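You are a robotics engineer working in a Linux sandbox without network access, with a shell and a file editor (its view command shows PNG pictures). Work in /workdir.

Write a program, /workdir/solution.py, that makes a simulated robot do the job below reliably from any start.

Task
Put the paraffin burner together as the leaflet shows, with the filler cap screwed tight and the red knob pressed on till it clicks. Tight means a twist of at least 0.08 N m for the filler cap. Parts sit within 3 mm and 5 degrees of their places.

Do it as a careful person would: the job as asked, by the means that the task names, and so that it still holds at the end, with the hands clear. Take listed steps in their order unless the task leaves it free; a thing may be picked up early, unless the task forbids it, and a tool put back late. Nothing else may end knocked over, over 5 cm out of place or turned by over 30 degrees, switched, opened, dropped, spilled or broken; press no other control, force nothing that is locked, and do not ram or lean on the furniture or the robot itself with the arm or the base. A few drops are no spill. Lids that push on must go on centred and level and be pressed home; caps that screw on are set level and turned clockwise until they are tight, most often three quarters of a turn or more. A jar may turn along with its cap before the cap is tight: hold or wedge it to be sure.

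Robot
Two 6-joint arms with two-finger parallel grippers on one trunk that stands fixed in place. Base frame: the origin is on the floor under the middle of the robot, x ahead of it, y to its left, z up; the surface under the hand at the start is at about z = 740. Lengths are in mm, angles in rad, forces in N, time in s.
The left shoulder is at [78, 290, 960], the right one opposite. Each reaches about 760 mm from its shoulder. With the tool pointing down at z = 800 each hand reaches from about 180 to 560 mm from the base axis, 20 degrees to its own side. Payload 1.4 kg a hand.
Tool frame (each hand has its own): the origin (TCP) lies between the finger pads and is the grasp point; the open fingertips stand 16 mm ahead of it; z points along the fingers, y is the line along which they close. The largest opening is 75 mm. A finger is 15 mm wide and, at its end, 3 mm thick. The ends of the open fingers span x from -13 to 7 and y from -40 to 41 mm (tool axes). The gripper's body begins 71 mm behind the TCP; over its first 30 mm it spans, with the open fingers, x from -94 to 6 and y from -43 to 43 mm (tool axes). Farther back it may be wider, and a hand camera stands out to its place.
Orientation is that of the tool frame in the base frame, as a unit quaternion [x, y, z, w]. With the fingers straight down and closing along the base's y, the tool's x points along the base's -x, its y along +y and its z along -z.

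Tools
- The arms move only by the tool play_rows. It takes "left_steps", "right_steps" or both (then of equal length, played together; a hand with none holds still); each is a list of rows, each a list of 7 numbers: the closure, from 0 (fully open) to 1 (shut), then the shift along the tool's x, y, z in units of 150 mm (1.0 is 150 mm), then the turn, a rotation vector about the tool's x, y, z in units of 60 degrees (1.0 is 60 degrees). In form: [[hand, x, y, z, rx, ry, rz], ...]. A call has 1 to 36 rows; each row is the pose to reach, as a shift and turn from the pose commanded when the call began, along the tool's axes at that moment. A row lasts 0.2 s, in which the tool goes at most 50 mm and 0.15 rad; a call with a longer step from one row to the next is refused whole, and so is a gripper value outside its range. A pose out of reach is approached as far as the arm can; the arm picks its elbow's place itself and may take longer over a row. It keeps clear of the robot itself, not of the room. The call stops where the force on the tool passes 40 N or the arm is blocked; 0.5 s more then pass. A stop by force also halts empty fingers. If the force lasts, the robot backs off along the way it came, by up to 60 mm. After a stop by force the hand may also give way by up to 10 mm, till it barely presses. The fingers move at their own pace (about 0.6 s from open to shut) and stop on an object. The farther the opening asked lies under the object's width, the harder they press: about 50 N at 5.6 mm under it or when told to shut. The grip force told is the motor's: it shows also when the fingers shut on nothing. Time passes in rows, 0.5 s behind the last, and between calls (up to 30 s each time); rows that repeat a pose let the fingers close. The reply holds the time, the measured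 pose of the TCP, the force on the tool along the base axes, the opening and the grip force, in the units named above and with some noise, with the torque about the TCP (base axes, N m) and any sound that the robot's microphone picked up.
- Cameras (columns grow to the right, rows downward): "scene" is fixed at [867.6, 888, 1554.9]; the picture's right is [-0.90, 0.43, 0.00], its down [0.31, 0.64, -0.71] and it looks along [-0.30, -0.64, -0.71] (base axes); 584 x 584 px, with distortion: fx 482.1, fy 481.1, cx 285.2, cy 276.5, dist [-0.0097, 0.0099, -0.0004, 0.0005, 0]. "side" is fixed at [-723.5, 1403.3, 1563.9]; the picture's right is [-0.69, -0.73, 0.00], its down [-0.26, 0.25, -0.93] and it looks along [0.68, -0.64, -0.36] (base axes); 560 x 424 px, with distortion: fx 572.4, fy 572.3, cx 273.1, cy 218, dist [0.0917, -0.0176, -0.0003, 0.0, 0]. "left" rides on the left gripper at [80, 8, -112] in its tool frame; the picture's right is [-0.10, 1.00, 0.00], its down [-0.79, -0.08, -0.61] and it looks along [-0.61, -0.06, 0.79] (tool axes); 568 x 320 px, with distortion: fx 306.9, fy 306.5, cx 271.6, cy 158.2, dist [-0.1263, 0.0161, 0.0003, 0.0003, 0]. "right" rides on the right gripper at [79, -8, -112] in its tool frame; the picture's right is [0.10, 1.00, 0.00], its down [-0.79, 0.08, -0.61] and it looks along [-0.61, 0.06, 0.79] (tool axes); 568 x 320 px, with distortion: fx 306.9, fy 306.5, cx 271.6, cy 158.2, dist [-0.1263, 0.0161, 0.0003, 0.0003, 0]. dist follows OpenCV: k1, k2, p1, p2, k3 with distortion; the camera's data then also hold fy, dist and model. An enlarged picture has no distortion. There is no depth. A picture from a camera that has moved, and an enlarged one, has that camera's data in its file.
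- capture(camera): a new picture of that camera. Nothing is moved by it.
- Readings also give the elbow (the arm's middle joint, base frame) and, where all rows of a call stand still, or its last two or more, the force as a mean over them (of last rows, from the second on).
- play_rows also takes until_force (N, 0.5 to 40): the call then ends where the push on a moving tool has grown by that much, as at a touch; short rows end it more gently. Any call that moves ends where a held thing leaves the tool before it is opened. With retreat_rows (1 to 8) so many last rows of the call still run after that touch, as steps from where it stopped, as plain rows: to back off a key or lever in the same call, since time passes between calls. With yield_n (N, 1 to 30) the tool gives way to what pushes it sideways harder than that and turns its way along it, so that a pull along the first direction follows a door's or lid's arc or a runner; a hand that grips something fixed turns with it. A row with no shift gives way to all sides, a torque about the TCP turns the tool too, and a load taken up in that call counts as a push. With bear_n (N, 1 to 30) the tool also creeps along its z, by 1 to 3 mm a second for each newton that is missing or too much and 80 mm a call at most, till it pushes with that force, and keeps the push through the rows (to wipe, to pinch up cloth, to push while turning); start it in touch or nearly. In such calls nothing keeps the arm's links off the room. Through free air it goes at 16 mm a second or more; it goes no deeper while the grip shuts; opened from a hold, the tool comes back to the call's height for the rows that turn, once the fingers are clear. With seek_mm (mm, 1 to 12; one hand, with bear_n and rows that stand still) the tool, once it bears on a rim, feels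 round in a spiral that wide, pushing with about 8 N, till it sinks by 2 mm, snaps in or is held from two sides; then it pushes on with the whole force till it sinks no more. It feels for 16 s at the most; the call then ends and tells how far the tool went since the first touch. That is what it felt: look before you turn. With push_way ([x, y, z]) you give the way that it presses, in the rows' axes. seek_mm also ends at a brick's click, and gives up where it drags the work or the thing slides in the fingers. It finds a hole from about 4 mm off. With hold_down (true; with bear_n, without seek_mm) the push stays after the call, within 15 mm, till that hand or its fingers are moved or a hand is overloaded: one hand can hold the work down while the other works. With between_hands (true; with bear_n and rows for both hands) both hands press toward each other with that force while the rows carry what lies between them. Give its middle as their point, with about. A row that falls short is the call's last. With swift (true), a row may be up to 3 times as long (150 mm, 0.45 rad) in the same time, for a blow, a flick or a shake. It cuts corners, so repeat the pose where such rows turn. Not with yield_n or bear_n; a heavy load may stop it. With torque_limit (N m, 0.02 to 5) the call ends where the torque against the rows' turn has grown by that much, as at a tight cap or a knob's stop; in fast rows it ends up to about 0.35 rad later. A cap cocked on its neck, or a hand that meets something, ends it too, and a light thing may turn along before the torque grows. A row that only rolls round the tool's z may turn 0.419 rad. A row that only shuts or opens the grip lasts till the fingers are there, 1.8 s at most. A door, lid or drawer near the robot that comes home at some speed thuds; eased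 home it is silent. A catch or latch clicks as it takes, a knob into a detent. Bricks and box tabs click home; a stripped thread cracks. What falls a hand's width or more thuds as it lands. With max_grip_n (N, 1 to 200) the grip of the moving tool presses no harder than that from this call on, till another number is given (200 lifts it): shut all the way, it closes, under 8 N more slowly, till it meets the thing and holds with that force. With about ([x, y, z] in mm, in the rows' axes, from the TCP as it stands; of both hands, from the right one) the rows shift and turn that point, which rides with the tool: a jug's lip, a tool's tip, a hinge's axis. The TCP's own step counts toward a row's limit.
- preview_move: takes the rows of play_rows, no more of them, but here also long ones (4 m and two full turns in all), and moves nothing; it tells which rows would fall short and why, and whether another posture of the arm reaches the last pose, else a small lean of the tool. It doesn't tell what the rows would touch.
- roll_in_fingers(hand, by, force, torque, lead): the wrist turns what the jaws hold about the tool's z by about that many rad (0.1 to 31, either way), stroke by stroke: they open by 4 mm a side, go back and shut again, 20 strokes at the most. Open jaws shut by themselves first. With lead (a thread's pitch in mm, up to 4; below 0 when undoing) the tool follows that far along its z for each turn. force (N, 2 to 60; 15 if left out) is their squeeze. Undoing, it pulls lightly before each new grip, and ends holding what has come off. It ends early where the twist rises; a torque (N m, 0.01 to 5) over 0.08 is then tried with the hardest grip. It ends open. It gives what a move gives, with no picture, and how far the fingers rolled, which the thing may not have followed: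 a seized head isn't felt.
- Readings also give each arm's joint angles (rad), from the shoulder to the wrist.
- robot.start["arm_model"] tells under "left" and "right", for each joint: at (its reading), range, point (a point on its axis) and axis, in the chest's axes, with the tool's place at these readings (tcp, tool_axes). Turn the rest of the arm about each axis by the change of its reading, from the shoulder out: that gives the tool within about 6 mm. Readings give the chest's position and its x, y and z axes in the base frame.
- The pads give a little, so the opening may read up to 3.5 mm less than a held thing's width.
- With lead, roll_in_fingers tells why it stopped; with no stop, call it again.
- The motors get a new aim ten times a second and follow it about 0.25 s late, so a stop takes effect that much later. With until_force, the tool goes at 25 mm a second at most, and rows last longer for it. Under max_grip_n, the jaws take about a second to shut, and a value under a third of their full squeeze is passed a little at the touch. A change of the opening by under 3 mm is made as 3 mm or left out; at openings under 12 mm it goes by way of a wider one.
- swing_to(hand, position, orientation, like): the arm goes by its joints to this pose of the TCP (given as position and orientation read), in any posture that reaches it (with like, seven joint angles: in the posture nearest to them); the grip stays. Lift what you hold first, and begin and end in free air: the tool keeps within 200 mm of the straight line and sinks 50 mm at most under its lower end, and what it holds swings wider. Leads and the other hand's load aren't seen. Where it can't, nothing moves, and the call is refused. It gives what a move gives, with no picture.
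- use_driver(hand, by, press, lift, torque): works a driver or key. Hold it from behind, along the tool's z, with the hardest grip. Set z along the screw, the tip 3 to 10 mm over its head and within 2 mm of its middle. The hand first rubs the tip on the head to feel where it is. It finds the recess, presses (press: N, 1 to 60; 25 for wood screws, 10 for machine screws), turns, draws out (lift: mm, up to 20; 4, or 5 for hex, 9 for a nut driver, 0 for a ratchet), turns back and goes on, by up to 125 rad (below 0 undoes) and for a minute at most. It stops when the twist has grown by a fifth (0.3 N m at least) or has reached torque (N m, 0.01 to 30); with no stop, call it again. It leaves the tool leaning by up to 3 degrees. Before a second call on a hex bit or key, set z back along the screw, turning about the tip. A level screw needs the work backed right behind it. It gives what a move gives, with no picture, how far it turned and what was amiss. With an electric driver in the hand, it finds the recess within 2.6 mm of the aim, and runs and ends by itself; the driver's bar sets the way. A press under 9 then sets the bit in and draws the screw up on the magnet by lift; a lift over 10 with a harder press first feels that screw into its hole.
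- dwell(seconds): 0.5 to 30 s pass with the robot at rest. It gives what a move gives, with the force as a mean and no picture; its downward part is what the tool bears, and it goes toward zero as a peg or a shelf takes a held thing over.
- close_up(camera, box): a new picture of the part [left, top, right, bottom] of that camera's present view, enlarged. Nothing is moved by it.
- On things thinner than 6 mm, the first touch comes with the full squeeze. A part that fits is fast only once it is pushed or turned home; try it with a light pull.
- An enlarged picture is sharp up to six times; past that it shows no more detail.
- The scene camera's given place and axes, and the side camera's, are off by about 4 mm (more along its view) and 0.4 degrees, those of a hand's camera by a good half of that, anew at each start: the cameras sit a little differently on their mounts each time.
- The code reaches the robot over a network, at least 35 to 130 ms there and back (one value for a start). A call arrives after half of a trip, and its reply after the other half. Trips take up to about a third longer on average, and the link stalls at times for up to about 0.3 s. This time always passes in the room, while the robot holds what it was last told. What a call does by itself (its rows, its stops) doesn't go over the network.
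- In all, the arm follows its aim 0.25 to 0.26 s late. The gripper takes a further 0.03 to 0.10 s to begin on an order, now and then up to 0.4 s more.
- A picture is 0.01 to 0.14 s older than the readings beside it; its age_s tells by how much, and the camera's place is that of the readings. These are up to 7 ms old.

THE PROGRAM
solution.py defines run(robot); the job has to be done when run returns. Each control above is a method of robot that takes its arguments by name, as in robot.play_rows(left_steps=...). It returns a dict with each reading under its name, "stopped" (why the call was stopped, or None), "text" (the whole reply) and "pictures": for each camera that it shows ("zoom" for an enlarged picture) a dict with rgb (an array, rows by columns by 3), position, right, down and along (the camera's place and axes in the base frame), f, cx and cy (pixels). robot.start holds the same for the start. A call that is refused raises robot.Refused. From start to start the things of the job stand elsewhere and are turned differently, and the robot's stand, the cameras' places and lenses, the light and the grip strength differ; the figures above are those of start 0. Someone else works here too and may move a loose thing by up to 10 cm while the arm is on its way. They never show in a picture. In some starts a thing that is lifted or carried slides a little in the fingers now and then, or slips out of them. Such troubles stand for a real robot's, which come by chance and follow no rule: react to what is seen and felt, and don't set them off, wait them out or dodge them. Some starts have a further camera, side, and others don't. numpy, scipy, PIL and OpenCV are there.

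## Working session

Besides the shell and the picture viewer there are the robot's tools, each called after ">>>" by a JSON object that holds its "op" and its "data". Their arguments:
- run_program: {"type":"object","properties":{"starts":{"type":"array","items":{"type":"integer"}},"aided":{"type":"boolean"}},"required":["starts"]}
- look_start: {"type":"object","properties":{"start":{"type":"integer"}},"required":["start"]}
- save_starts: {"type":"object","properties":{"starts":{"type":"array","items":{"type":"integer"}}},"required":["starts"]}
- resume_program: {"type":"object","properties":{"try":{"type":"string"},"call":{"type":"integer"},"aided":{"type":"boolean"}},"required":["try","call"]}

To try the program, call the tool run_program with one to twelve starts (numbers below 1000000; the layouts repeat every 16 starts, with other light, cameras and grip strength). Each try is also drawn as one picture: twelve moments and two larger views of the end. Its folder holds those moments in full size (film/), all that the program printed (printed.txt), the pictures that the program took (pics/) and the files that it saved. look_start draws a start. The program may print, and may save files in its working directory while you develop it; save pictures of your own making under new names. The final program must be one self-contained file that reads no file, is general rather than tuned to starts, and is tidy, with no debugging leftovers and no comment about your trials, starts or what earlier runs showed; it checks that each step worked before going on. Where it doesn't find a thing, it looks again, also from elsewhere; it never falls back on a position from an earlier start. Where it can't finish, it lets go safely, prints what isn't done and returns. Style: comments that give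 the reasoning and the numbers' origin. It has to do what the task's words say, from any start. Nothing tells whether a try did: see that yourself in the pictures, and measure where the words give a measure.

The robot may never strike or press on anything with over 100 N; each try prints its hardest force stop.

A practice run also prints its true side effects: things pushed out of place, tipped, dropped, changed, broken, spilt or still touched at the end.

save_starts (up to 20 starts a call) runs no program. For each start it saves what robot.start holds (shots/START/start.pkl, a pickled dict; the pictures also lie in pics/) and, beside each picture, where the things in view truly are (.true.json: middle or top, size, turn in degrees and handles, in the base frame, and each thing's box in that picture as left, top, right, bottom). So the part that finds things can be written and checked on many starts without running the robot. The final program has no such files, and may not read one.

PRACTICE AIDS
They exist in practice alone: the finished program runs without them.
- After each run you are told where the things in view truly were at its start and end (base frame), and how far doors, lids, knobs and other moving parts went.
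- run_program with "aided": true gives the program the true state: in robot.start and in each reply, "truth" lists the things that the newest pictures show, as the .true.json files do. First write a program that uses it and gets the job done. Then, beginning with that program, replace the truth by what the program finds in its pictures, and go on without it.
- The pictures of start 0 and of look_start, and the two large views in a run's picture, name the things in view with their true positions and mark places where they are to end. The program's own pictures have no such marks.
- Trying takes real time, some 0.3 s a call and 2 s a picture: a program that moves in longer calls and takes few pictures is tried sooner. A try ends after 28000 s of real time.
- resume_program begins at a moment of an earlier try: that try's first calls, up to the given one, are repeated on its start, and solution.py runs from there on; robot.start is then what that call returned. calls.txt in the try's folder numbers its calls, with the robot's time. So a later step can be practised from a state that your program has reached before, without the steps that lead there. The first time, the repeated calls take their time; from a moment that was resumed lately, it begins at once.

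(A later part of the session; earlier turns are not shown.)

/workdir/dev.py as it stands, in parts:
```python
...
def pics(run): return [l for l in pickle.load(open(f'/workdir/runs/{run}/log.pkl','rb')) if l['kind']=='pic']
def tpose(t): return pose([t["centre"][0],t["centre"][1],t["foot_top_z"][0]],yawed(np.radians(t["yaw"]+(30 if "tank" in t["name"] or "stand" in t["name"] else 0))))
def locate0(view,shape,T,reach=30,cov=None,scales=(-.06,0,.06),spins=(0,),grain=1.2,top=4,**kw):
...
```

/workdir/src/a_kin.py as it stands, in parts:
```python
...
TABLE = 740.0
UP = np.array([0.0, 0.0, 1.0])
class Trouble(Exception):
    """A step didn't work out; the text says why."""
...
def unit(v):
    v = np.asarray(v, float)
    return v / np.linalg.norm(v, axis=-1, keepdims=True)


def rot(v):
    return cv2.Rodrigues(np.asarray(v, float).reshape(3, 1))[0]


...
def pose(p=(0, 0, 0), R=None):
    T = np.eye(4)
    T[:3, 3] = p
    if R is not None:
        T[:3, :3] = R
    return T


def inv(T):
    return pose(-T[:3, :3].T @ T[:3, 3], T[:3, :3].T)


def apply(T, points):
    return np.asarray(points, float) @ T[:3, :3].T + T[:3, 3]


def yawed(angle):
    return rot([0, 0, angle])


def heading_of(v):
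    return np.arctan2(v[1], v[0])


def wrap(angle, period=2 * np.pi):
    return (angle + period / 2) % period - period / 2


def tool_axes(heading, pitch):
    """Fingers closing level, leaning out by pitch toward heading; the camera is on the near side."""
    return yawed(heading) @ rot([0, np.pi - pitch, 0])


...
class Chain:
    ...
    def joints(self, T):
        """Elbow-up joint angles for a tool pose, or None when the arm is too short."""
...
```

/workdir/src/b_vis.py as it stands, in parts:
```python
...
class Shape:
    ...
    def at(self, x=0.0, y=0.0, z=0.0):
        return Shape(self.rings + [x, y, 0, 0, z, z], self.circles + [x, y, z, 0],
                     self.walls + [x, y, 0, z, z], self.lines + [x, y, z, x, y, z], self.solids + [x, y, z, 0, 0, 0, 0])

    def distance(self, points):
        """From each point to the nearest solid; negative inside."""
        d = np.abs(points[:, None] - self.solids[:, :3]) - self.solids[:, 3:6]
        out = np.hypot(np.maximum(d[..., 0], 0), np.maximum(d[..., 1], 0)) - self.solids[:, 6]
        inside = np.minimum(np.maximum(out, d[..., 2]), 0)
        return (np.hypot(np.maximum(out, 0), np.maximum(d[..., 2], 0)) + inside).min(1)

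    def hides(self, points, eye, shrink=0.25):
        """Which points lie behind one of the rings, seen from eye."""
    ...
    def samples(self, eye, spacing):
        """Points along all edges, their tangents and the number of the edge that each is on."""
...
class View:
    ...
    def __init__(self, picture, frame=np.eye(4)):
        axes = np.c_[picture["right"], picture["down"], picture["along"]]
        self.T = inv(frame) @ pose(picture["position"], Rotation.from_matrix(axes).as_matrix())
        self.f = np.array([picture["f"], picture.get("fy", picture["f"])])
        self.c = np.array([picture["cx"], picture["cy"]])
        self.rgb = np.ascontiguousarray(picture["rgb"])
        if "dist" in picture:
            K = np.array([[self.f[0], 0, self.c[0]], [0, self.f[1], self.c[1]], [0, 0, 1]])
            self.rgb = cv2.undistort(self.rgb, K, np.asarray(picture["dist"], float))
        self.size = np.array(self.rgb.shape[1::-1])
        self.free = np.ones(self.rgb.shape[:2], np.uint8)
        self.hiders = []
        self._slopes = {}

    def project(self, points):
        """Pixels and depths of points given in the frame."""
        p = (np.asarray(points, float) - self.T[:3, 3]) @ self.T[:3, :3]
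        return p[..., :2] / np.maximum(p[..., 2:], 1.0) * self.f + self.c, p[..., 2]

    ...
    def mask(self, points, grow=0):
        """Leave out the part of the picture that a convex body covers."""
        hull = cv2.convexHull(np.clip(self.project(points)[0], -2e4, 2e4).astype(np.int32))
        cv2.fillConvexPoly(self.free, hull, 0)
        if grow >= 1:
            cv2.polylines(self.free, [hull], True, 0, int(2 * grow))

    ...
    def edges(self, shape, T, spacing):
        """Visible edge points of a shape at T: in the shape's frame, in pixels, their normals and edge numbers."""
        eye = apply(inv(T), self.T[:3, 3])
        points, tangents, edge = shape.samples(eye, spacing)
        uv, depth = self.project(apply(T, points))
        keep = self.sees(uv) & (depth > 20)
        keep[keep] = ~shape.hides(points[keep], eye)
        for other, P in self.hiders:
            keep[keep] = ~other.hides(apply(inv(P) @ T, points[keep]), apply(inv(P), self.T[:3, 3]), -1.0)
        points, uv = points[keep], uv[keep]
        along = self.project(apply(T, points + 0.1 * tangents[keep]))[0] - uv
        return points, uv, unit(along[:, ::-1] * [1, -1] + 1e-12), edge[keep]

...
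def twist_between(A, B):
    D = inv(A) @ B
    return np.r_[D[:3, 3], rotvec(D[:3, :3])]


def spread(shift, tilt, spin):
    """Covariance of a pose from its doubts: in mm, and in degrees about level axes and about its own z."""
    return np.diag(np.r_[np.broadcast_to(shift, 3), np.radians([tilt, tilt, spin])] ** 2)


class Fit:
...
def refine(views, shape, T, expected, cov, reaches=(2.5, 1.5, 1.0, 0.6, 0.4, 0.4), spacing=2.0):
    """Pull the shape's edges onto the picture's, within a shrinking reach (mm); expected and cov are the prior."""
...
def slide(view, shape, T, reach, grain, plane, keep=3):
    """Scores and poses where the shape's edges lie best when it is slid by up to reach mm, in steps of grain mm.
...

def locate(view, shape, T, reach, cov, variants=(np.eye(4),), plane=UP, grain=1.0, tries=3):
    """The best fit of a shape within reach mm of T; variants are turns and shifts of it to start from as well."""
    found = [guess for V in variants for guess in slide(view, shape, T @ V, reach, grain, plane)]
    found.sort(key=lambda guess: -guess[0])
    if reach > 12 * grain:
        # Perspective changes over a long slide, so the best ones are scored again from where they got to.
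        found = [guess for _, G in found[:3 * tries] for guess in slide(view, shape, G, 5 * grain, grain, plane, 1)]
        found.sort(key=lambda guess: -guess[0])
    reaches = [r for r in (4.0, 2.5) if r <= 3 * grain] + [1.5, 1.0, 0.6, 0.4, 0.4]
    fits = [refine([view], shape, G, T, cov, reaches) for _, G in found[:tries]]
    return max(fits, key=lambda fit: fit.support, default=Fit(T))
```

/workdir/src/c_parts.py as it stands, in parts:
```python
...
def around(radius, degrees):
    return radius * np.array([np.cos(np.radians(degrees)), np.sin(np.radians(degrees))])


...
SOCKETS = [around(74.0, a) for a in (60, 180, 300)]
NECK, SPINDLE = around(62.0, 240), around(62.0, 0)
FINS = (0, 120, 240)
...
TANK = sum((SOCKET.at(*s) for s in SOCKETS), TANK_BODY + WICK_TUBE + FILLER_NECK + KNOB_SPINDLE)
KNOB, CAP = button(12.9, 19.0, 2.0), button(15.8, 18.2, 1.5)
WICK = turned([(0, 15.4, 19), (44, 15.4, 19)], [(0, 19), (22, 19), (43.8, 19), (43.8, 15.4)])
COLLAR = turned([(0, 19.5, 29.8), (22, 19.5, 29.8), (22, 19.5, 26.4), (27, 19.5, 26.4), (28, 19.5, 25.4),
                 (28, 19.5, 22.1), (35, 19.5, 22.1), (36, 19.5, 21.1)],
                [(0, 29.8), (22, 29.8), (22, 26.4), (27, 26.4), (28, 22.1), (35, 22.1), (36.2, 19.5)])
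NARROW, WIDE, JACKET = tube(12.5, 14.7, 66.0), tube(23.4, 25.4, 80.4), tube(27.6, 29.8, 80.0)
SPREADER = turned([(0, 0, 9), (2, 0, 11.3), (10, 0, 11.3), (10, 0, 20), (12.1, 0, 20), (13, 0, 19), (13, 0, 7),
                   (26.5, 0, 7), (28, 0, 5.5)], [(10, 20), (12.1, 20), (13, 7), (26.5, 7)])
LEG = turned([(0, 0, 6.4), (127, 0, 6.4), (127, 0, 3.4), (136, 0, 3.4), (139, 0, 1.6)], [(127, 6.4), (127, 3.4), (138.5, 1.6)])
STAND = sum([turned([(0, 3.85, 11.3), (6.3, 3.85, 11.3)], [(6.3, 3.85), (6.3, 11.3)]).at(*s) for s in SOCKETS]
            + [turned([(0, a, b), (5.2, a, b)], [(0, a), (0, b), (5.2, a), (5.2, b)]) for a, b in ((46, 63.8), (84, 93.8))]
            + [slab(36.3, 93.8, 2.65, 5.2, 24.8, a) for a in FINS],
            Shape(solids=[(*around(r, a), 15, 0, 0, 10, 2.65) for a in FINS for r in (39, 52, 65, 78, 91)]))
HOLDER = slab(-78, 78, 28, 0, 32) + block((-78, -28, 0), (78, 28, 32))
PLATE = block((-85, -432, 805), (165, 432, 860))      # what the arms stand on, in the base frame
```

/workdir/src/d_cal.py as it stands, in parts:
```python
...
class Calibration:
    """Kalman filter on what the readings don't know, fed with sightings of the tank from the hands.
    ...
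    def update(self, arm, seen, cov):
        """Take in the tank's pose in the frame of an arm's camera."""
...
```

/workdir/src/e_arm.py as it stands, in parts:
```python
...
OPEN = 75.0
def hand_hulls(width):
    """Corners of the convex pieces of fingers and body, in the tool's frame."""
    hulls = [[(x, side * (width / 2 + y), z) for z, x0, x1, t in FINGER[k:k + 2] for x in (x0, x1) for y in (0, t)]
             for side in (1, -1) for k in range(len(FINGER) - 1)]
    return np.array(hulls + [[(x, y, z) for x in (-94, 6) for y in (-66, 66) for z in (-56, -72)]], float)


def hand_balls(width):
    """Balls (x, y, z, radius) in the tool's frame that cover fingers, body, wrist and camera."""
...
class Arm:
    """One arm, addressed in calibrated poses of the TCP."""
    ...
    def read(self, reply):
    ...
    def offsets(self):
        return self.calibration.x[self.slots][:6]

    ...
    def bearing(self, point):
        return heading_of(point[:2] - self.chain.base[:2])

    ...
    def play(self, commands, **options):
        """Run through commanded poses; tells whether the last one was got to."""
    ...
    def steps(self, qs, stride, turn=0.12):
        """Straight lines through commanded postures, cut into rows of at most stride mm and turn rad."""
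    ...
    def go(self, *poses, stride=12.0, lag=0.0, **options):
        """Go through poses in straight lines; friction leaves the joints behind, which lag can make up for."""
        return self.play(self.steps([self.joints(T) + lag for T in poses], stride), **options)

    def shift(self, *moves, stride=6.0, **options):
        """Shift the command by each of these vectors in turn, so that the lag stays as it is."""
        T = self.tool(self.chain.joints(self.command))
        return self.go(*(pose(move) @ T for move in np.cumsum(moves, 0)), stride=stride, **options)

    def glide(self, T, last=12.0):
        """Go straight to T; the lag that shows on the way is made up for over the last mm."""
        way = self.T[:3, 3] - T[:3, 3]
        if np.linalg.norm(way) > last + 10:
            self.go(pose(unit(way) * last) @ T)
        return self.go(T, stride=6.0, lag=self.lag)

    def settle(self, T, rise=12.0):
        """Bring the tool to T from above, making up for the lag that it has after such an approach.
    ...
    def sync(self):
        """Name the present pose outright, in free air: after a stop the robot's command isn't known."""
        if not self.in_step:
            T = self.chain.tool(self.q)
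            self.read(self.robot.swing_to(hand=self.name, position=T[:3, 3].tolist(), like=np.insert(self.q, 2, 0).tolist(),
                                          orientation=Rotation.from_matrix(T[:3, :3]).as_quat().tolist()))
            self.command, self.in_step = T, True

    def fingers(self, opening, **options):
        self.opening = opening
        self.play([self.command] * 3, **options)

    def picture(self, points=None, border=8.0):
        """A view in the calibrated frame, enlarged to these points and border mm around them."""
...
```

```bash
cd /workdir && python3 - <<'E'
p='src/b_vis.py'; s=open(p).read()
i=s.index('def locate(')
s=s[:i]+'''def locate(views, shape, T, reach, cov, variants=(np.eye(4),), plane=UP, grain=0.7, tries=3):
    """The best fit of a shape within reach mm of T; variants are turns and shifts of it to start from as well."""
    found = [guess for V in variants for guess in slide(views[0], shape, T @ V, reach, grain, plane)]
    found.sort(key=lambda guess: -guess[0])
    if reach > 15 * grain:
        # Perspective changes over a long slide, so the best ones are scored again from where they got to.
        found = [guess for _, G in found[:3 * tries] for guess in slide(views[0], shape, G, 5 * grain, grain, plane, 1)]
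        found.sort(key=lambda guess: -guess[0])
    for view in views[1:]:
        # A second view tells how far along the first one's line of sight the shape is.
        first, second = (unit(T[:3, 3] - v.T[:3, 3]) for v in (views[0], view))
        found = [(score + more, H) for score, G in found[:2 * tries] or [(0.0, T)]
                 for more, H in slide(view, shape, G, reach, grain, unit(second - first * (first @ second)), 2) or [(0.0, G)]]
        found.sort(key=lambda guess: -guess[0])
    reaches = [r for r in (4.0, 2.5) if r <= 2.5 * grain] + [1.5, 1.0, 0.6, 0.4, 0.4]
    fits = [refine(views, shape, G, T, cov, reaches) for _, G in found[:tries]]
    return max(fits, key=lambda fit: fit.support, default=Fit(T))
'''
s=s.replace('''def spread(shift, tilt, spin):
    """Covariance of a pose from its doubts: in mm, and in degrees about level axes and about its own z."""
    return np.diag(np.r_[np.broadcast_to(shift, 3), np.radians([tilt, tilt, spin])] ** 2)
''','''def spread(shift, tilt, spin, pivot=(0, 0, 0)):
    """Covariance of a pose from its doubts: in mm at the pivot, in degrees about level axes and about its own z."""
    lever = np.eye(6)
    lever[:3, 3:] = np.cross(np.eye(3), pivot)
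    doubts = np.r_[np.broadcast_to(shift, 3), np.radians(np.r_[np.broadcast_to(tilt, 2), spin])]
    return (lever * doubts ** 2) @ lever.T
''')
open(p,'w').write(s)
E
cat > src/f_room.py <<'E'


# ---------------------------------------------------------------- the room

class Thing:
    """Something to keep clear of; T is its pose, None while it is not on the table or not found."""

    def __init__(self, name, shape):
        self.name, self.shape, self.T = name, shape, None

    @property
    def corners(self):
        s = self.shape.solids
        half = s[:, 3:6] + s[:, 6:] * [1, 1, 0]
        low, high = (s[:, :3] - half).min(0), (s[:, :3] + half).max(0)
        return np.array([(x, y, z) for x in (low[0], high[0]) for y in (low[1], high[1]) for z in (low[2], high[2])])

    @property
    def middle(self):
        return self.corners.mean(0)

    @property
    def size(self):
        return np.linalg.norm(np.ptp(self.corners, axis=0)) / 2

    @property
    def height(self):
        return self.corners[-1, 2]

    def outline(self, T):
        """Points all over its edges."""
        return apply(T, self.shape.samples(np.array([1e3, 0, 1e3]), 15.0)[0])

    def balls(self, T):
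        points = self.outline(T)
        return np.c_[points, np.full(len(points), 1.0)]


class Part(Thing):
    """A part of the burner.

    seat: where its foot belongs in the tank's frame; mouth: the height at which it first has to fit closely;
    grip: the point where it is pinched, the width there and the squeeze (N).
    """

    def __init__(self, name, shape, seat, mouth, grip, width, squeeze):
        super().__init__(name, shape)
        self.seat, self.mouth, self.grip = np.array(seat, float), mouth, np.array(grip, float)
        self.width, self.squeeze = width, squeeze
        self.opening = min(width + 22, OPEN)


def pinch(point, heading, pitch, deep):
    """The tool's pose with point between the pads: near their tips, or where they are wider if deep."""
    R = tool_axes(heading, pitch)
    return pose(point - R @ ([-2.5, 0, 4.0] if deep else [0, 0, 10.5]), R)


def backed(T, distance):
    """T drawn back, halfway between up and along the fingers: straight up would be out of reach for far things."""
    return pose(distance * unit(UP - T[:3, 2])) @ T


def raised(T, height):
    return pose(UP * height) @ T


class Room:
    """What stands where, and ways through it."""
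    CLEARANCE = 22.0      # on the way: the tool's lag and cut corners take up to half of it

    def __init__(self, arms):
        self.arms, self.things = arms, []
        self.floor = TABLE
        self.random = np.random.default_rng(0)

    def other(self, arm):
        return self.arms[arm is self.arms[0]]

    def distances(self, points, radii, skip=()):
        """From balls to the table, the robot's plate and each thing: one row for each of these."""
        rows = [points[:, 2] - self.floor, PLATE.distance(points)]
        for thing in self.things:
            if thing.T is not None and thing not in skip:
                local = apply(inv(thing.T), points)
                rows.append(np.linalg.norm(local - thing.middle, axis=1) - thing.size)
                near = rows[-1] - radii < 40
                rows[-1][near] = thing.shape.distance(local[near])
        return np.array(rows) - radii

    def gaps(self, arm, qs, body, skip=(), alone=False):
        """Clearance of an arm from each obstacle (rows) in each posture (columns)."""
        balls = arm.balls(qs, body)
        points, radii = balls[..., :3].reshape(-1, 3), balls[..., 3].ravel()
        rows = self.distances(points, radii, skip)
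        if not alone:
            bulk = self.other(arm).bulk()
            rows = np.vstack([rows, (cdist(points, bulk[:, :3]) - bulk[:, 3]).min(1) - radii - 20])
        return rows.reshape(len(rows), len(qs), -1).min(2)

    def risk(self, arm, poses, body, skip=()):
        """A cost for poses that come near obstacles or the ends of the reach; infinite if they won't do."""
        margin = min(map(arm.margin, poses))
        if margin < 0.04:
            return np.inf
        gaps = self.gaps(arm, [arm.joints(T) for T in poses], body, skip, alone=True).min(1)
        return np.inf if gaps.min() < 1.5 else 6 * np.exp(-gaps / 5).sum() + 4 * np.exp(-margin / 0.07)

    def in_sight(self, arm, eye, point, skip=()):
        """Whether nothing, the other arm included, stands between a camera and a point."""
        line = point + unit(eye - point) * np.arange(12, np.linalg.norm(eye - point), 5)[:, None]
        other = self.other(arm)
        balls = other.balls([other.q], hand_balls(other.width))[0]
        return (self.distances(line, np.zeros(len(line)), skip)[1:].min() > 2
                and (cdist(line, balls[:, :3]) - balls[:, 3]).min() > 8)

    @staticmethod
    def between(a, b):
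        """Postures from a to b, about 20 mm apart: no joint is more than 700 mm from the hand."""
        n = int(np.linalg.norm((b - a) * [600, 600, 500, 300, 220, 180]) / 20) + 1
        return a + (b - a) * np.linspace(0, 1, n + 1)[:, None]

    def route(self, arm, goal, body):
        """Postures along a short free way to the goal, through random ones where needed; None if there is none."""
        ends = [arm.T, goal]
        poses = ends + [raised(T, up) for T in ends for up in (30, 60, 110)] + [backed(T, d) for T in ends for d in (40, 90)]
        leans = [(wrap(heading_of(T[:, 1]) - np.pi / 2 - arm.bearing(T[:3, 3])), np.arctan2(-T[2, 0], -T[2, 2])) for T in ends]
        for u in self.random.uniform(-0.1, 1.1, 250):
            p = (1 - u) * ends[0][:3, 3] + u * goal[:3, 3] + self.random.normal([0, 0, 70], [70, 70, 60])
            swing, pitch = (1 - u) * np.array(leans[0]) + u * np.array(leans[1]) + self.random.normal(0, 0.2, 2)
            poses.append(pose(p, tool_axes(arm.bearing(p) + swing, pitch)))
        qs = np.array([arm.q, arm.joints(goal)] + [arm.joints(T) for T in poses[2:] if arm.margin(T) > 0.06])
        gaps = self.gaps(arm, qs, body).min(0)
        keep = (gaps > self.CLEARANCE) | (np.arange(len(qs)) < 2)
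        qs, gaps = qs[keep], gaps[keep]
        weighted = qs * [450, 450, 400, 250, 180, 120]
        cost, checked = cdist(weighted, weighted) + 25, set()
        for _ in range(300):
            before = dijkstra(cost, indices=0, return_predecessors=True)[1]
            if before[1] < 0:
                break
            path = [1]
            while path[0]:
                path.insert(0, before[path[0]])
            for i, j in zip(path, path[1:]):
                if (i, j) not in checked:
                    leg = self.between(qs[i], qs[j])
                    # Next to an end that is closer than the clearance, it is enough to be drawing away.
                    ramp = 3.0 * np.arange(len(leg)) - 1
                    need = np.minimum(np.minimum(gaps[i] + ramp, gaps[j] + ramp[::-1]), self.CLEARANCE)
                    if (self.gaps(arm, leg, body).min(0) < need).any():
                        cost[i, j] = cost[j, i] = np.inf
                        break
                    checked.add((i, j))
            else:
                return [q for i, j in zip(path, path[1:]) for q in [*self.between(qs[i], qs[j])[1:], qs[j]]]
        return None
E
cat > src/g_hands.py <<'E'


# ---------------------------------------------------------------- looking and handling

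PITCHES = np.radians([-25, -12, 0, 10, 20, 28, 36, 44, 52, 60, 68])
SWINGS = np.radians([0, 15, -15, 30, -30, 45, -45, 60, -60, 80, -80])


def level(T):
    return pose(T[:3, 3], yawed(heading_of(T[:, 0])))


def make_parts():
    """The parts in the leaflet's order."""
    return [Part("knob", KNOB, (*SPINDLE, 61), 72.3, (0, 0, 11.5), 25.8, 40),
            Part("filler cap", CAP, (*NECK, 55), 69, (0, 0, 11), 31.6, 20),
            Part("wick", WICK, (0, 0, 55), 94, (0, 0, 30), 38, 20),
            Part("collar", COLLAR, (0, 0, 55), 99, (0, 0, 13), 59.6, 20),
            Part("narrow tube", NARROW, (0, 0, 94), 103, (0, 0, 48), 29.4, 20),
            Part("wide tube", WIDE, (0, 0, 83), 91, (0, 0, 62), 50.8, 20),
            Part("jacket", JACKET, (0, 0, 77), 163, (0, 0, 62), 59.6, 20),
            Part("spreader", SPREADER, (0, 0, 150), 160, (0, 0, 22), 14, 20),
            *[Part("leg", LEG, (*socket, 55), 79, (0, 0, 108), 12.8, 20) for socket in SOCKETS],
            Part("pot stand", STAND, (0, 0, 182), 194, (48, 0, 15), 5.3, 60)]


class Hands:
    """Both arms with what they know of the table: travelling, looking, taking and setting down."""

    def __init__(self, robot):
        self.robot, self.calibration = robot, Calibration()
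        self.arms = [Arm(robot, name, self.calibration) for name in ("left", "right")]
        self.room = Room(self.arms)
        self.tank, self.holder, self.parts = Thing("tank", TANK), Thing("leg holder", HOLDER), make_parts()
        self.room.things = [self.tank, self.holder] + self.parts

    def look(self, arm, points=None, border=8.0):
        """A view from a hand, with both hands masked and all things known to hide what is behind them."""
        view = arm.picture(points, border)
        for each in self.arms:
            for hull in hand_hulls(each.width):
                corners = apply(each.T, hull)
                depth = view.project(corners)[1]
                if depth.min() > 20:
                    view.mask(corners, (1.5 if each is arm else 3.0) * view.f[0] / depth.mean())
            if each.load:
                view.hiders[each.load] = each.T @ each.hold
        view.hiders.update({thing: thing.T for thing in self.room.things if thing.T is not None})
        return view

    def park(self, arm):
        """Out of the way, high in front of its own shoulder."""
        self.travel(arm, pose(arm.chain.base + [230, 0, 50], tool_axes(0, 0.2)), polite=False)

    def travel(self, arm, goal, opening=None, polite=True):
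        """Go to a pose by a free way; the other arm makes room if need be. False if there is no way."""
        arm.sync()
        body = arm.body() if opening is None else np.vstack([arm.body(), arm.body(opening)])
        other = self.room.other(arm)
        if polite and not other.load and self.room.gaps(arm, [arm.joints(goal)], body)[-1, 0] < 40:
            self.park(other)
        way = self.room.route(arm, goal, body)
        if way is None and polite and not other.load:
            self.park(other)
            way = self.room.route(arm, goal, body)
        if way is None:
            return False
        arm.opening = arm.opening if opening is None else opening
        if not arm.play(arm.steps(way, 30.0)):
            raise Trouble("the %s arm was stopped on its way: %s" % (arm.name, arm.reply["stopped"]))
        return True

    def face(self, arm, point, swing, pitch, distance, skip=()):
        """Bring a hand's camera to see a point, as nearly as can be at this swing, pitch and distance."""
        choices = np.stack(np.meshgrid(np.arange(-6, 7) * 0.2, np.arange(-2, 8) * 0.15, np.arange(150, 620, 35)), -1).reshape(-1, 3)
        cost = np.linalg.norm((choices - [swing, pitch, distance]) / [0.5, 0.3, 90], axis=1)
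        body, lens, tries = arm.body(), arm.mount[:3, 3], 0
        for s, p, d in choices[np.argsort(cost)]:
            R = tool_axes(arm.bearing(point) + s, p)
            # 24 degrees off the tool's axis is the middle of what the fingers leave free.
            T = pose(point - R @ (lens + d * np.array([-np.sin(0.42), 0, np.cos(0.42)])), R)
            if (arm.margin(T) > 0.08 and self.room.gaps(arm, [arm.joints(T)], body).min() > 30
                    and self.room.in_sight(arm, apply(T, lens), point, skip)):
                tries += 1
                if self.travel(arm, T, None if arm.load else OPEN, polite=False):
                    return True
                if tries > 4:
                    break
        return False

    def calibrate(self):
        """Each hand sees the tank from several sides; that gives its joints' offsets."""
        for arm in self.arms:
            for swing, pitch in ((0, 0.3), (0.8, 0.2), (0, 0.7), (-0.8, 0.2), (0, 0.0)):
                if not self.face(arm, apply(self.tank.T, [0, 0, 60]), swing, pitch, 290, [self.tank]):
                    continue
                sure = np.sqrt(np.diag(self.calibration.P)[arm.slots][3:6].max()) < 0.012
                view = self.look(arm, self.tank.outline(self.tank.T), 25 if sure else 60)
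                view.hiders.pop(self.tank)
                eye = apply(inv(self.tank.T), view.T[:3, 3])
                variants = [pose(eye * k, yawed(a)) for k in (-0.06, -0.03, 0, 0.03, 0.06) for a in (-0.1, 0, 0.1)]
                fit = locate([view], TANK, self.tank.T, 70, spread(30, 5, 10), variants, None, 2.0)
                note("cal", [view], [(TANK, fit.T)], fit.support)
                if fit.support > 0.3 and self.calibration.update(arm, inv(view.T) @ fit.T, fit.cov):
                    self.tank.T = self.calibration.tank()
            self.park(arm)

    def grips(self, arm, part, T, pitch, swings=SWINGS):
        """Poses of the part (T, turned as its symmetry allows) and of the tool that pinches it."""
        if part.shape is STAND:
            turns = [T @ pose(R=yawed(np.radians(a))) for a in FINS]
            headings = [(P, heading_of(P[:, 0]) + flip) for P in turns for flip in (0, np.pi)]
        else:
            headings = [(pose(T[:3, 3], yawed(h)), h) for h in arm.bearing(T[:3, 3]) + swings]
        return [(P, pinch(apply(P, part.grip), h, pitch, part.grip[2] > 25)) for P, h in headings]

    def best_grip(self, arm, part, T, pitch, lift, opening):
        """The least risky way to hold a part that is at T, and to raise it by lift: cost, its pose, the tool's pose."""
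        best, body = (np.inf, None, None), hand_balls(opening)
        saved, part.T = part.T, T
        for P, G in self.grips(arm, part, T, pitch):
            cost = 0.8 * wrap(heading_of(G[:, 1]) - np.pi / 2 - arm.bearing(G[:3, 3])) ** 2
            if cost < best[0]:
                cost += self.room.risk(arm, [G, raised(G, lift)] + [backed(G, d) for d in (12, 25, 40, 55)], body)
                best = min(best, (cost, P, G), key=lambda choice: choice[0])
        part.T = saved
        return best

    def measure(self, arm, part, reach):
        """Look for a part on the table near where it was; its pose, or None."""
        view = self.look(arm, part.outline(part.T), reach)
        view.hiders.pop(part)
        spins = (-0.1, -0.05, 0, 0.05, 0.1) if part.shape is STAND else (0,)
        fit = locate([view], part.shape, part.T, reach, spread([reach, reach, 1.0], 0.3, 5 if part.shape is STAND else 0.01),
                     [pose(R=yawed(a)) for a in spins])
        note("see " + part.name, [view], [(part.shape, fit.T)], fit.support, fit.T[:3, 3] - part.T[:3, 3])
        return level(fit.T) if fit.support > 0.3 else None

    def take(self, arm, part, pitch):
        """Pick a standing part up; False if it is not where it was."""
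        lift = 45 if part.shape is LEG else 25
        cost, part.T, G = self.best_grip(arm, part, part.T, pitch, lift, part.opening)
        if not self.travel(arm, backed(G, 55), part.opening):
            raise Trouble("there is no way to the " + part.name)
        seen = self.measure(arm, part, 16)
        if seen is None:
            return False
        G, part.T = seen @ inv(part.T) @ G, seen
        arm.glide(G)
        say("grasp miss", twist_between(G, arm.T) * [1, 1, 1, 57, 57, 57])
        arm.fingers(0, max_grip_n=part.squeeze)
        arm.fingers(0)
        say("width", arm.width, arm.reply[arm.name + "_grasp_force"], twist_between(G, arm.T) * [1, 1, 1, 57, 57, 57])
        # The pads centre the part and stand it square to themselves.
        hold = inv(arm.T) @ part.T
        point = apply(hold, part.grip) * [1, 0, 1]
        R = rot(np.cross(hold[:3, 1], [0, np.sign(hold[1, 1]), 0])) @ hold[:3, :3]
        arm.load, arm.hold, part.T = part, pose(point - R @ part.grip, R), None
        arm.go(raised(arm.T, lift))
        return True
E
python3 - <<'E'
p='/workdir/src/b_vis.py'; s=open(p).read()
s=s.replace("self.hiders = []","self.hiders = {}")
s=s.replace('''        for other, P in self.hiders:
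            keep[keep] = ~other.hides(''','''        for thing, P in self.hiders.items():
            keep[keep] = ~thing.shape.hides(''')
open(p,'w').write(s)
E
cat > exp/dbg.py <<'E'


# ---- dev only
import pickle, time
np.set_printoptions(precision=2, suppress=True, linewidth=200)
DBG = dict(n=0, t0=time.time(), robot=None, notes=[])
def say(*a):
    print('[%5.0f|%4.0f]' % (DBG.get('time', 0), time.time() - DBG['t0']), *[np.round(x, 2) if isinstance(x, (float, np.floating)) else x for x in a], flush=True)
def note(tag, views, items, *rest):
    DBG['n'] += 1
    say('#%d' % DBG['n'], tag, *rest)
    ims = []
    for view in views:
        im = (255 * (view.rgb[:, :, ::-1] / 255.) ** .7).astype(np.uint8)
        im[view.free == 0] = im[view.free == 0] // 2 + np.array([40, 0, 0], np.uint8)
        im = cv2.resize(im, None, fx=1.5, fy=1.5, interpolation=cv2.INTER_CUBIC)
        saved = view.hiders
        for k, (shape, T) in enumerate(items):
            view.hiders = {t: P for t, P in saved.items() if t.shape is not shape}
            for u, v in (view.edges(shape, T, 2.0)[1] + .5) * 1.5 - .5:
                cv2.circle(im, (int(round(u * 4)), int(round(v * 4))), 3, [(255, 0, 255), (0, 255, 255), (255, 255, 0)][k % 3], -1, cv2.LINE_AA, 2)
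        view.hiders = saved
        ims.append(im[::-1, ::-1] if im.shape[0] < im.shape[1] else im)
    im = np.ascontiguousarray(np.hstack(ims))
    cv2.putText(im, '%d %s' % (DBG['n'], tag), (5, 20), 0, .6, (0, 0, 255), 2)
    cv2.imwrite('n%03d.jpg' % DBG['n'], im, [cv2.IMWRITE_JPEG_QUALITY, 88])
    rec = dict(tag=tag, items=[(vars(s), T) for s, T in items], rest=rest,
               views=[dict(T=v.T, f=v.f, c=v.c, rgb=cv2.imencode('.png', v.rgb)[1], free=cv2.imencode('.png', v.free)[1], hiders=[(t.name, vars(t.shape), P) for t, P in v.hiders.items()]) for v in views])
    pickle.dump(rec, open('n%03d.pkl' % DBG['n'], 'wb'))
_read = Arm.read
def _logged(self, reply):
    _read(self, reply)
    DBG['time'] = reply['time']
    if 'truth' in reply: DBG['truth'] = reply['truth']
    extra = [l for l in reply['text'].split('\n') if l and not l.startswith(('left_', 'right_', 'time', 'chest', 'left joints', 'right joints'))]
    if extra and reply['time'] > 0: say('  REPLY', self.name, extra)
Arm.read = _logged
NAMES = {'knob': 'wick knob', 'filler cap': 'filler cap', 'wick': 'burner wick', 'collar': 'burner collar', 'narrow tube': 'narrow flame tube', 'wide tube': 'wide flame tube', 'jacket': 'burner jacket', 'spreader': 'flame spreader', 'leg': 'burner leg', 'pot stand': 'pot stand', 'tank': 'paraffin burner tank', 'leg holder': 'leg holder'}
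def tpose(t): return pose([t["centre"][0], t["centre"][1], t["foot_top_z"][0]], yawed(np.radians(t["yaw"] + (30 if "tank" in t["name"] or "stand" in t["name"] else 0))))
def from_truth(job, truth):
    left = list(truth)
    for thing in job.room.things:
        for t in left:
            if t['name'] == NAMES.get(thing.name):
                thing.T = tpose(t); left.remove(t); break
def truth_now(robot):
    r = robot.capture(camera='scene')
    return r.get('truth', [])
E
cat > exp/e4.py <<'E'


class Job(Hands):
    def sight(self, arm, part, reach):
        other = self.room.other(arm)
        P = arm.T @ arm.hold
        r = part.corners[-1, 0]
        below = apply(self.tank.T, [(*(part.seat[:2] + around(r + 6, a)), z) for a in (0, 90, 180, 270) for z in (part.mouth, part.mouth - 25)])
        points = np.vstack([part.outline(P), below])
        views = [self.look(a, points, reach + 4) for a in (arm, other)]
        pivot = np.r_[part.seat[:2], part.mouth]
        info = []
        for view in views:
            view.hiders.pop(self.tank)
            fit = locate([view], self.tank.shape, self.tank.T, reach, spread(2.0, 0.3, 0.5, pivot), plane=None)
            fix = self.tank.T @ inv(fit.T)
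            info += [fit.support, fit.count, apply(fit.T, pivot) - apply(self.tank.T, pivot)]
            view.T = fix @ view.T
            view.hiders.pop(part)
            view.hiders[self.tank] = self.tank.T
        tool = views[0].T @ inv(arm.mount)
        fit = locate(views, part.shape, tool @ arm.hold, reach, spread([3, 1.5, 3], [0.7, 3], 1.0 if part.shape is STAND else 0.01, part.grip), plane=None)
        was, arm.hold = arm.hold, inv(tool) @ fit.T
        rel = inv(self.tank.T) @ fit.T
        for view in views: view.hiders[part] = fit.T
        note('sight ' + part.name, views, [(self.tank.shape, self.tank.T), (part.shape, fit.T)], *info, '| part', fit.support, fit.count, 'dhold', twist_between(was, arm.hold) * [1, 1, 1, 57, 57, 57])
        say('    off', rel[:3, 3] - pivot, 'tilt', np.degrees(rel[:2, 2]), 'sd', np.sqrt(np.diag(fit.cov)) * [1, 1, 1, 57, 57, 57] if fit.count else None)
        return fit.T

    def seat_pose(self, part):
        return self.tank.T @ pose(part.seat)

    def over(self, part):
        solids = self.tank.shape.solids
        near = np.linalg.norm(solids[:, :2] - part.seat[:2], axis=1) - solids[:, 6] < part.corners[-1, 0] + 5
        return (solids[near, 2] + solids[near, 5]).max() + 20 - part.seat[2]

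    def choose(self, arm, part):
        costs = []
        for pitch in PITCHES:
            a = self.best_grip(arm, part, part.T, pitch, 45 if part.shape is LEG else 25, part.opening)[0]
            b = self.best_grip(arm, part, self.seat_pose(part), pitch, self.over(part), min(part.width + 12, OPEN))[0] if a < np.inf else np.inf
            costs.append(a + b + 2 * (pitch - 0.15) ** 2)
        say(part.name, 'costs', np.array(costs))
        return min(costs), PITCHES[np.argmin(costs)]

    def mount(self, arm, part, pitch):
        other = self.room.other(arm)
        cost, S, G = self.best_grip(arm, part, self.seat_pose(part), pitch, self.over(part), min(part.width + 12, OPEN))
        if not self.travel(arm, raised(S, self.over(part)) @ inv(arm.hold)):
            raise Trouble('no way')
        mouth = apply(self.tank.T, [*part.seat[:2], part.mouth + 4])
        want = wrap(heading_of(G[:, 1]) - np.pi / 2 - other.chain.side * np.pi / 2 - other.bearing(mouth))
        say('observer', want, self.face(other, mouth, np.clip(want, -.6, .6), 0.5, 210))
        P = self.sight(arm, part, 9)
        depth = part.mouth - part.seat[2]
        H = raised(S, depth + 4)
        arm.glide(H @ inv(P) @ arm.T)
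        for k in range(4):
            P = self.sight(arm, part, 4)
            if part.shape is not STAND:
                H = pose(H[:3, 3], level(P)[:3, :3])
            miss = twist_between(H, P)
            if np.hypot(*miss[:2]) < 0.35 and np.linalg.norm(miss[3:]) < 0.012:
                break
            goal = H @ inv(P) @ arm.T
            arm.settle(goal)
            say('settled', twist_between(H, P @ inv(goal @ inv(P) @ P) @ P) * 0, (arm.T @ arm.hold)[:3, 3] - (goal @ arm.hold)[:3, 3])
        frame = inv(self.tank.T) @ P @ inv(arm.T @ arm.hold)
        z0 = arm.command[2, 3] - arm.T[2, 3]
        for k in range(40):
            arm.shift(-UP * 4, stride=4.1)
            rel = frame @ arm.T @ arm.hold
            lag = z0 - (arm.command[2, 3] - arm.T[2, 3])
            say('   down', rel[:3, 3] - [*part.seat[:2], 0], 'tilt', np.degrees(rel[:2, 2]), 'lag', lag, 'F', arm.force, 'dq', arm.lag * 1000)
            if lag > (40 if part.shape is KNOB else 10) or arm.reply['stopped'] or 'click' in arm.reply['text']:
                break
        self.sight(arm, part, 4)
        arm.shift(UP * max(lag - 2, 0))
        arm.fingers(min(part.width + 12, OPEN))
        arm.load = None
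        arm.go(backed(arm.T, 55))
        views = [self.look(a, part.outline(S), 20) for a in (arm, other)]
        for view in views:
            view.hiders.pop(self.tank)
            fit = locate([view], self.tank.shape + part.shape.at(*part.seat), self.tank.T, 5, spread(2.0, 0.3, 0.5, part.seat), plane=None)
            view.T = self.tank.T @ inv(fit.T) @ view.T
            view.hiders[self.tank] = self.tank.T
        fit = locate(views, part.shape, S, 12, spread([2, 2, 8], 2, 0.01), plane=None)
        rel = inv(self.tank.T) @ fit.T
        note('after ' + part.name, views, [(self.tank.shape, self.tank.T), (part.shape, fit.T)], fit.support, rel[:3, 3] - [*part.seat[:2], 0], np.degrees(rel[:2, 2]))
        say([(t['centre'], t['foot_top_z'], t['tilt']) for t in truth_now(self.robot) if t['name'] in (NAMES[part.name], NAMES['tank'])])
        self.tank.shape = self.tank.shape + part.shape.at(*part.seat)


def run(robot):
    job = Job(robot)
    from_truth(job, robot.start['truth'])
    job.room.floor = 890
    job.calibrate()
    job.room.floor = job.calibration.table
    say('cal', np.degrees(job.arms[0].offsets), np.degrees(job.arms[1].offsets), job.calibration.x[6:9], job.calibration.x[18:21], job.calibration.x[24:])
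    tank = job.tank.T
    from_truth(job, truth_now(robot))
    say('true tank', job.tank.T[:3, 3], heading_of(job.tank.T[:, 0]))
    job.tank.T = tank
    arm = job.arms[0]
    for part in job.parts:
        cost, pitch = job.choose(arm, part)
        if cost == np.inf:
            continue
        if job.take(arm, part, pitch):
            job.mount(arm, part, pitch)
E
cat > mk.sh <<'E'
#!/bin/sh
# usage: mk.sh extra files...   (library first)
cd /workdir
cat src/a_kin.py src/b_vis.py src/c_parts.py src/d_cal.py src/e_arm.py src/f_room.py src/g_hands.py "$@" > solution.py
python3 -m py_compile solution.py && rm -rf __pycache__
E
./mk.sh exp/dbg.py exp/e4.py; python3 -c "import pyflakes" ; echo ok
```

```text
okTraceback (most recent call last):
  File "<string>", line 1, in <module>
    import pyflakes
ModuleNotFoundError: No module named 'pyflakes'
```

>>> {"op": "run_program", "data": {"starts": [2], "aided": true}}

```text
start 2: the program ran to its end; ended at 596 s after 372 calls; force stops 0; side effects: none; picture: runs/007_start2/film.png
truly, at the start (base frame, mm): paraffin burner tank middle [503.0, 260.0, 791.0], turned -82.0 degrees; burner wick middle [517.0, -58.0, 762.0], turned 91.0 degrees; burner collar middle [280.0, -25.0, 758.0], turned 19.0 degrees; narrow flame tube middle [621.0, -186.0, 773.0], turned -85.0 degrees; wide flame tube middle [317.0, 357.0, 780.0], turned -165.0 degrees; burner jacket middle [269.0, 243.0, 780.0], turned -6.0 degrees; flame spreader middle [335.0, 139.0, 754.0], turned -174.0 degrees; burner leg middle [454.0, -82.0, 819.0], turned -90.0 degrees; burner leg middle [454.0, -132.0, 819.0], turned -90.0 degrees; burner leg middle [455.0, -182.0, 819.0], turned -90.0 degrees; pot stand middle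 [405.0, 540.0, 753.0], turned 174.0 degrees; filler cap middle [521.0, 52.0, 749.0], turned -94.0 degrees; wick knob middle [341.0, 234.0, 749.0], turned -79.0 degrees; leg holder middle [454.0, -132.0, 756.0], turned -90.0 degrees
truly, at the end (base frame, mm): paraffin burner tank middle [503.0, 260.0, 791.0], turned -82.0 degrees; burner wick middle [517.0, -58.0, 762.0], turned 91.0 degrees; burner collar middle [280.0, -25.0, 758.0], turned 19.0 degrees; narrow flame tube middle [621.0, -186.0, 773.0], turned -85.0 degrees; wide flame tube middle [505.0, 261.0, 835.0], turned 178.0 degrees; burner jacket middle [505.0, 261.0, 835.0], turned 51.0 degrees; flame spreader middle [504.0, 261.0, 857.0], turned -150.0 degrees; burner leg middle [574.0, 273.0, 865.0], turned -49.0 degrees; burner leg middle [454.0, -131.0, 819.0], turned -90.0 degrees; burner leg middle [474.0, 193.0, 865.0], turned -24.0 degrees; pot stand middle [498.0, 266.0, 923.0], turned 160.0 degrees; filler cap middle [521.0, 52.0, 749.0], turned -94.0 degrees; wick knob middle [542.0, 212.0, 812.0], turned -75.0 degrees; leg holder middle [454.0, -131.0, 756.0], turned -90.0 degrees; burner leaflet middle [782.0, 305.0, 873.0], turned -100.0 degrees
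 [-0.  0.  0.  0.  0. -0.] [-0.3  -2.31 -1.43]
[  573| 611] #60 sight pot stand 0.36 461 [ 0.41 -0.83  0.3 ] 0.45 215 [-0.16  0.63 -1.27] | part 0.32 1594 dhold [ 0.01  0.05 -0.26 -0.02 -0.06 -0.06]
[  573| 611]     off [ 1.49 -1.22  2.42] tilt [-0.33  0.42] sd [0.08 0.08 0.07 0.06 0.07 0.08]
[  576| 614] settled [-0.  0.  0. -0. -0.  0.] [-0.08  0.55  1.26]
[  576| 616] #61 sight pot stand 0.34 466 [ 0.35 -1.03  0.78] 0.43 250 [-0.16  0.54 -1.37] | part 0.32 1601 dhold [ 0.05 -0.01 -0.02  0.07 -0.04 -0.02]
[  576| 616]     off [-0.46  0.42  4.73] tilt [-0.05  0.04] sd [0.08 0.08 0.07 0.06 0.07 0.08]
[  579| 619] settled [-0.  0.  0.  0. -0. -0.] [-1.16 -0.67 -2.18]
[  579| 621] #62 sight pot stand 0.37 445 [ 0.39 -0.43  0.29] 0.44 213 [-0.18  0.53 -1.34] | part 0.32 1590 dhold [ 0.12 -0.1   0.25  0.04  0.1  -0.05]
[  579| 621]     off [-0.48 -1.19  1.92] tilt [0.09 0.25] sd [0.09 0.08 0.07 0.06 0.07 0.09]
[  582| 624] settled [-0.  0.  0.  0.  0. -0.] [ 0.7  -1.05  2.26]
[  583| 625]    down [ -1.29  -1.57 190.8 ] tilt [0.29 0.45] lag -0.88 F [ 3.1  0.  -1.2] dq [  7.06 -11.34 -14.57 -12.04   6.97   8.19]
[  584| 626]    down [ -0.94  -1.49 186.99] tilt [0.21 0.37] lag -0.79 F [ 2.1  0.3 -1.7] dq [  6.65 -11.02 -14.68 -10.27   6.89   7.79]
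[  585| 628]    down [ -1.84  -1.88 182.12] tilt [0.38 0.53] lag -1.47 F [ 2.  -0.1 -2. ] dq [  7.58 -12.39 -15.35 -12.2    7.06   9.71]
[  586| 629]    down [ -1.68  -2.18 177.74] tilt [0.37 0.37] lag -1.98 F [ 0.3 -0.4 -3. ] dq [  5.87 -10.45 -20.19  -7.36   4.74   7.02]
[  587| 631]    down [ -0.15  -0.11 176.54] tilt [-0.03  0.13] lag 0.48 F [ 3.9 -0.1 -0.7] dq [  7.8  -12.44  -7.54  -9.95   7.11   8.91]
[  588| 633]    down [  1.13   1.01 176.33] tilt [-0.59 -0.29] lag 3.73 F [3.1 0.3 1.2] dq [ 8.4  -6.03 -4.36 -7.55  9.03  9.53]
[  588| 635]    down [  2.47   0.72 175.95] tilt [-0.98 -0.39] lag 7.1 F [2.7 0.3 3.3] dq [  7.13  -2.1    2.98 -12.83  11.97   6.26]
[  589| 636]    down [  2.66   0.66 175.78] tilt [-1.38 -0.64] lag 10.56 F [3.  0.  4.2] dq [  7.67   6.97   3.08 -13.99  14.09   6.79]
[  589| 638] #63 sight pot stand 0.33 464 [-0.07 -0.72 -0.08] 0.23 278 [ 0.06 -1.75  0.06] | part 0.33 1561 dhold [ 0.31  0.1  -0.44  0.41 -0.18  0.17]
[  589| 638]     off [  4.99   2.04 -14.19] tilt [-2.24 -0.86] sd [0.08 0.08 0.07 0.06 0.07 0.08]
[  594| 649] #64 after pot stand 0.07 [ -1.83  -3.66 171.59] [-0.72 -0.38]
[  594| 650] [([503.0, 260.0, 791.0], [740.0, 843.0], 0), ([498.0, 266.0, 923.0], [871.0, 975.0], 18)]
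```

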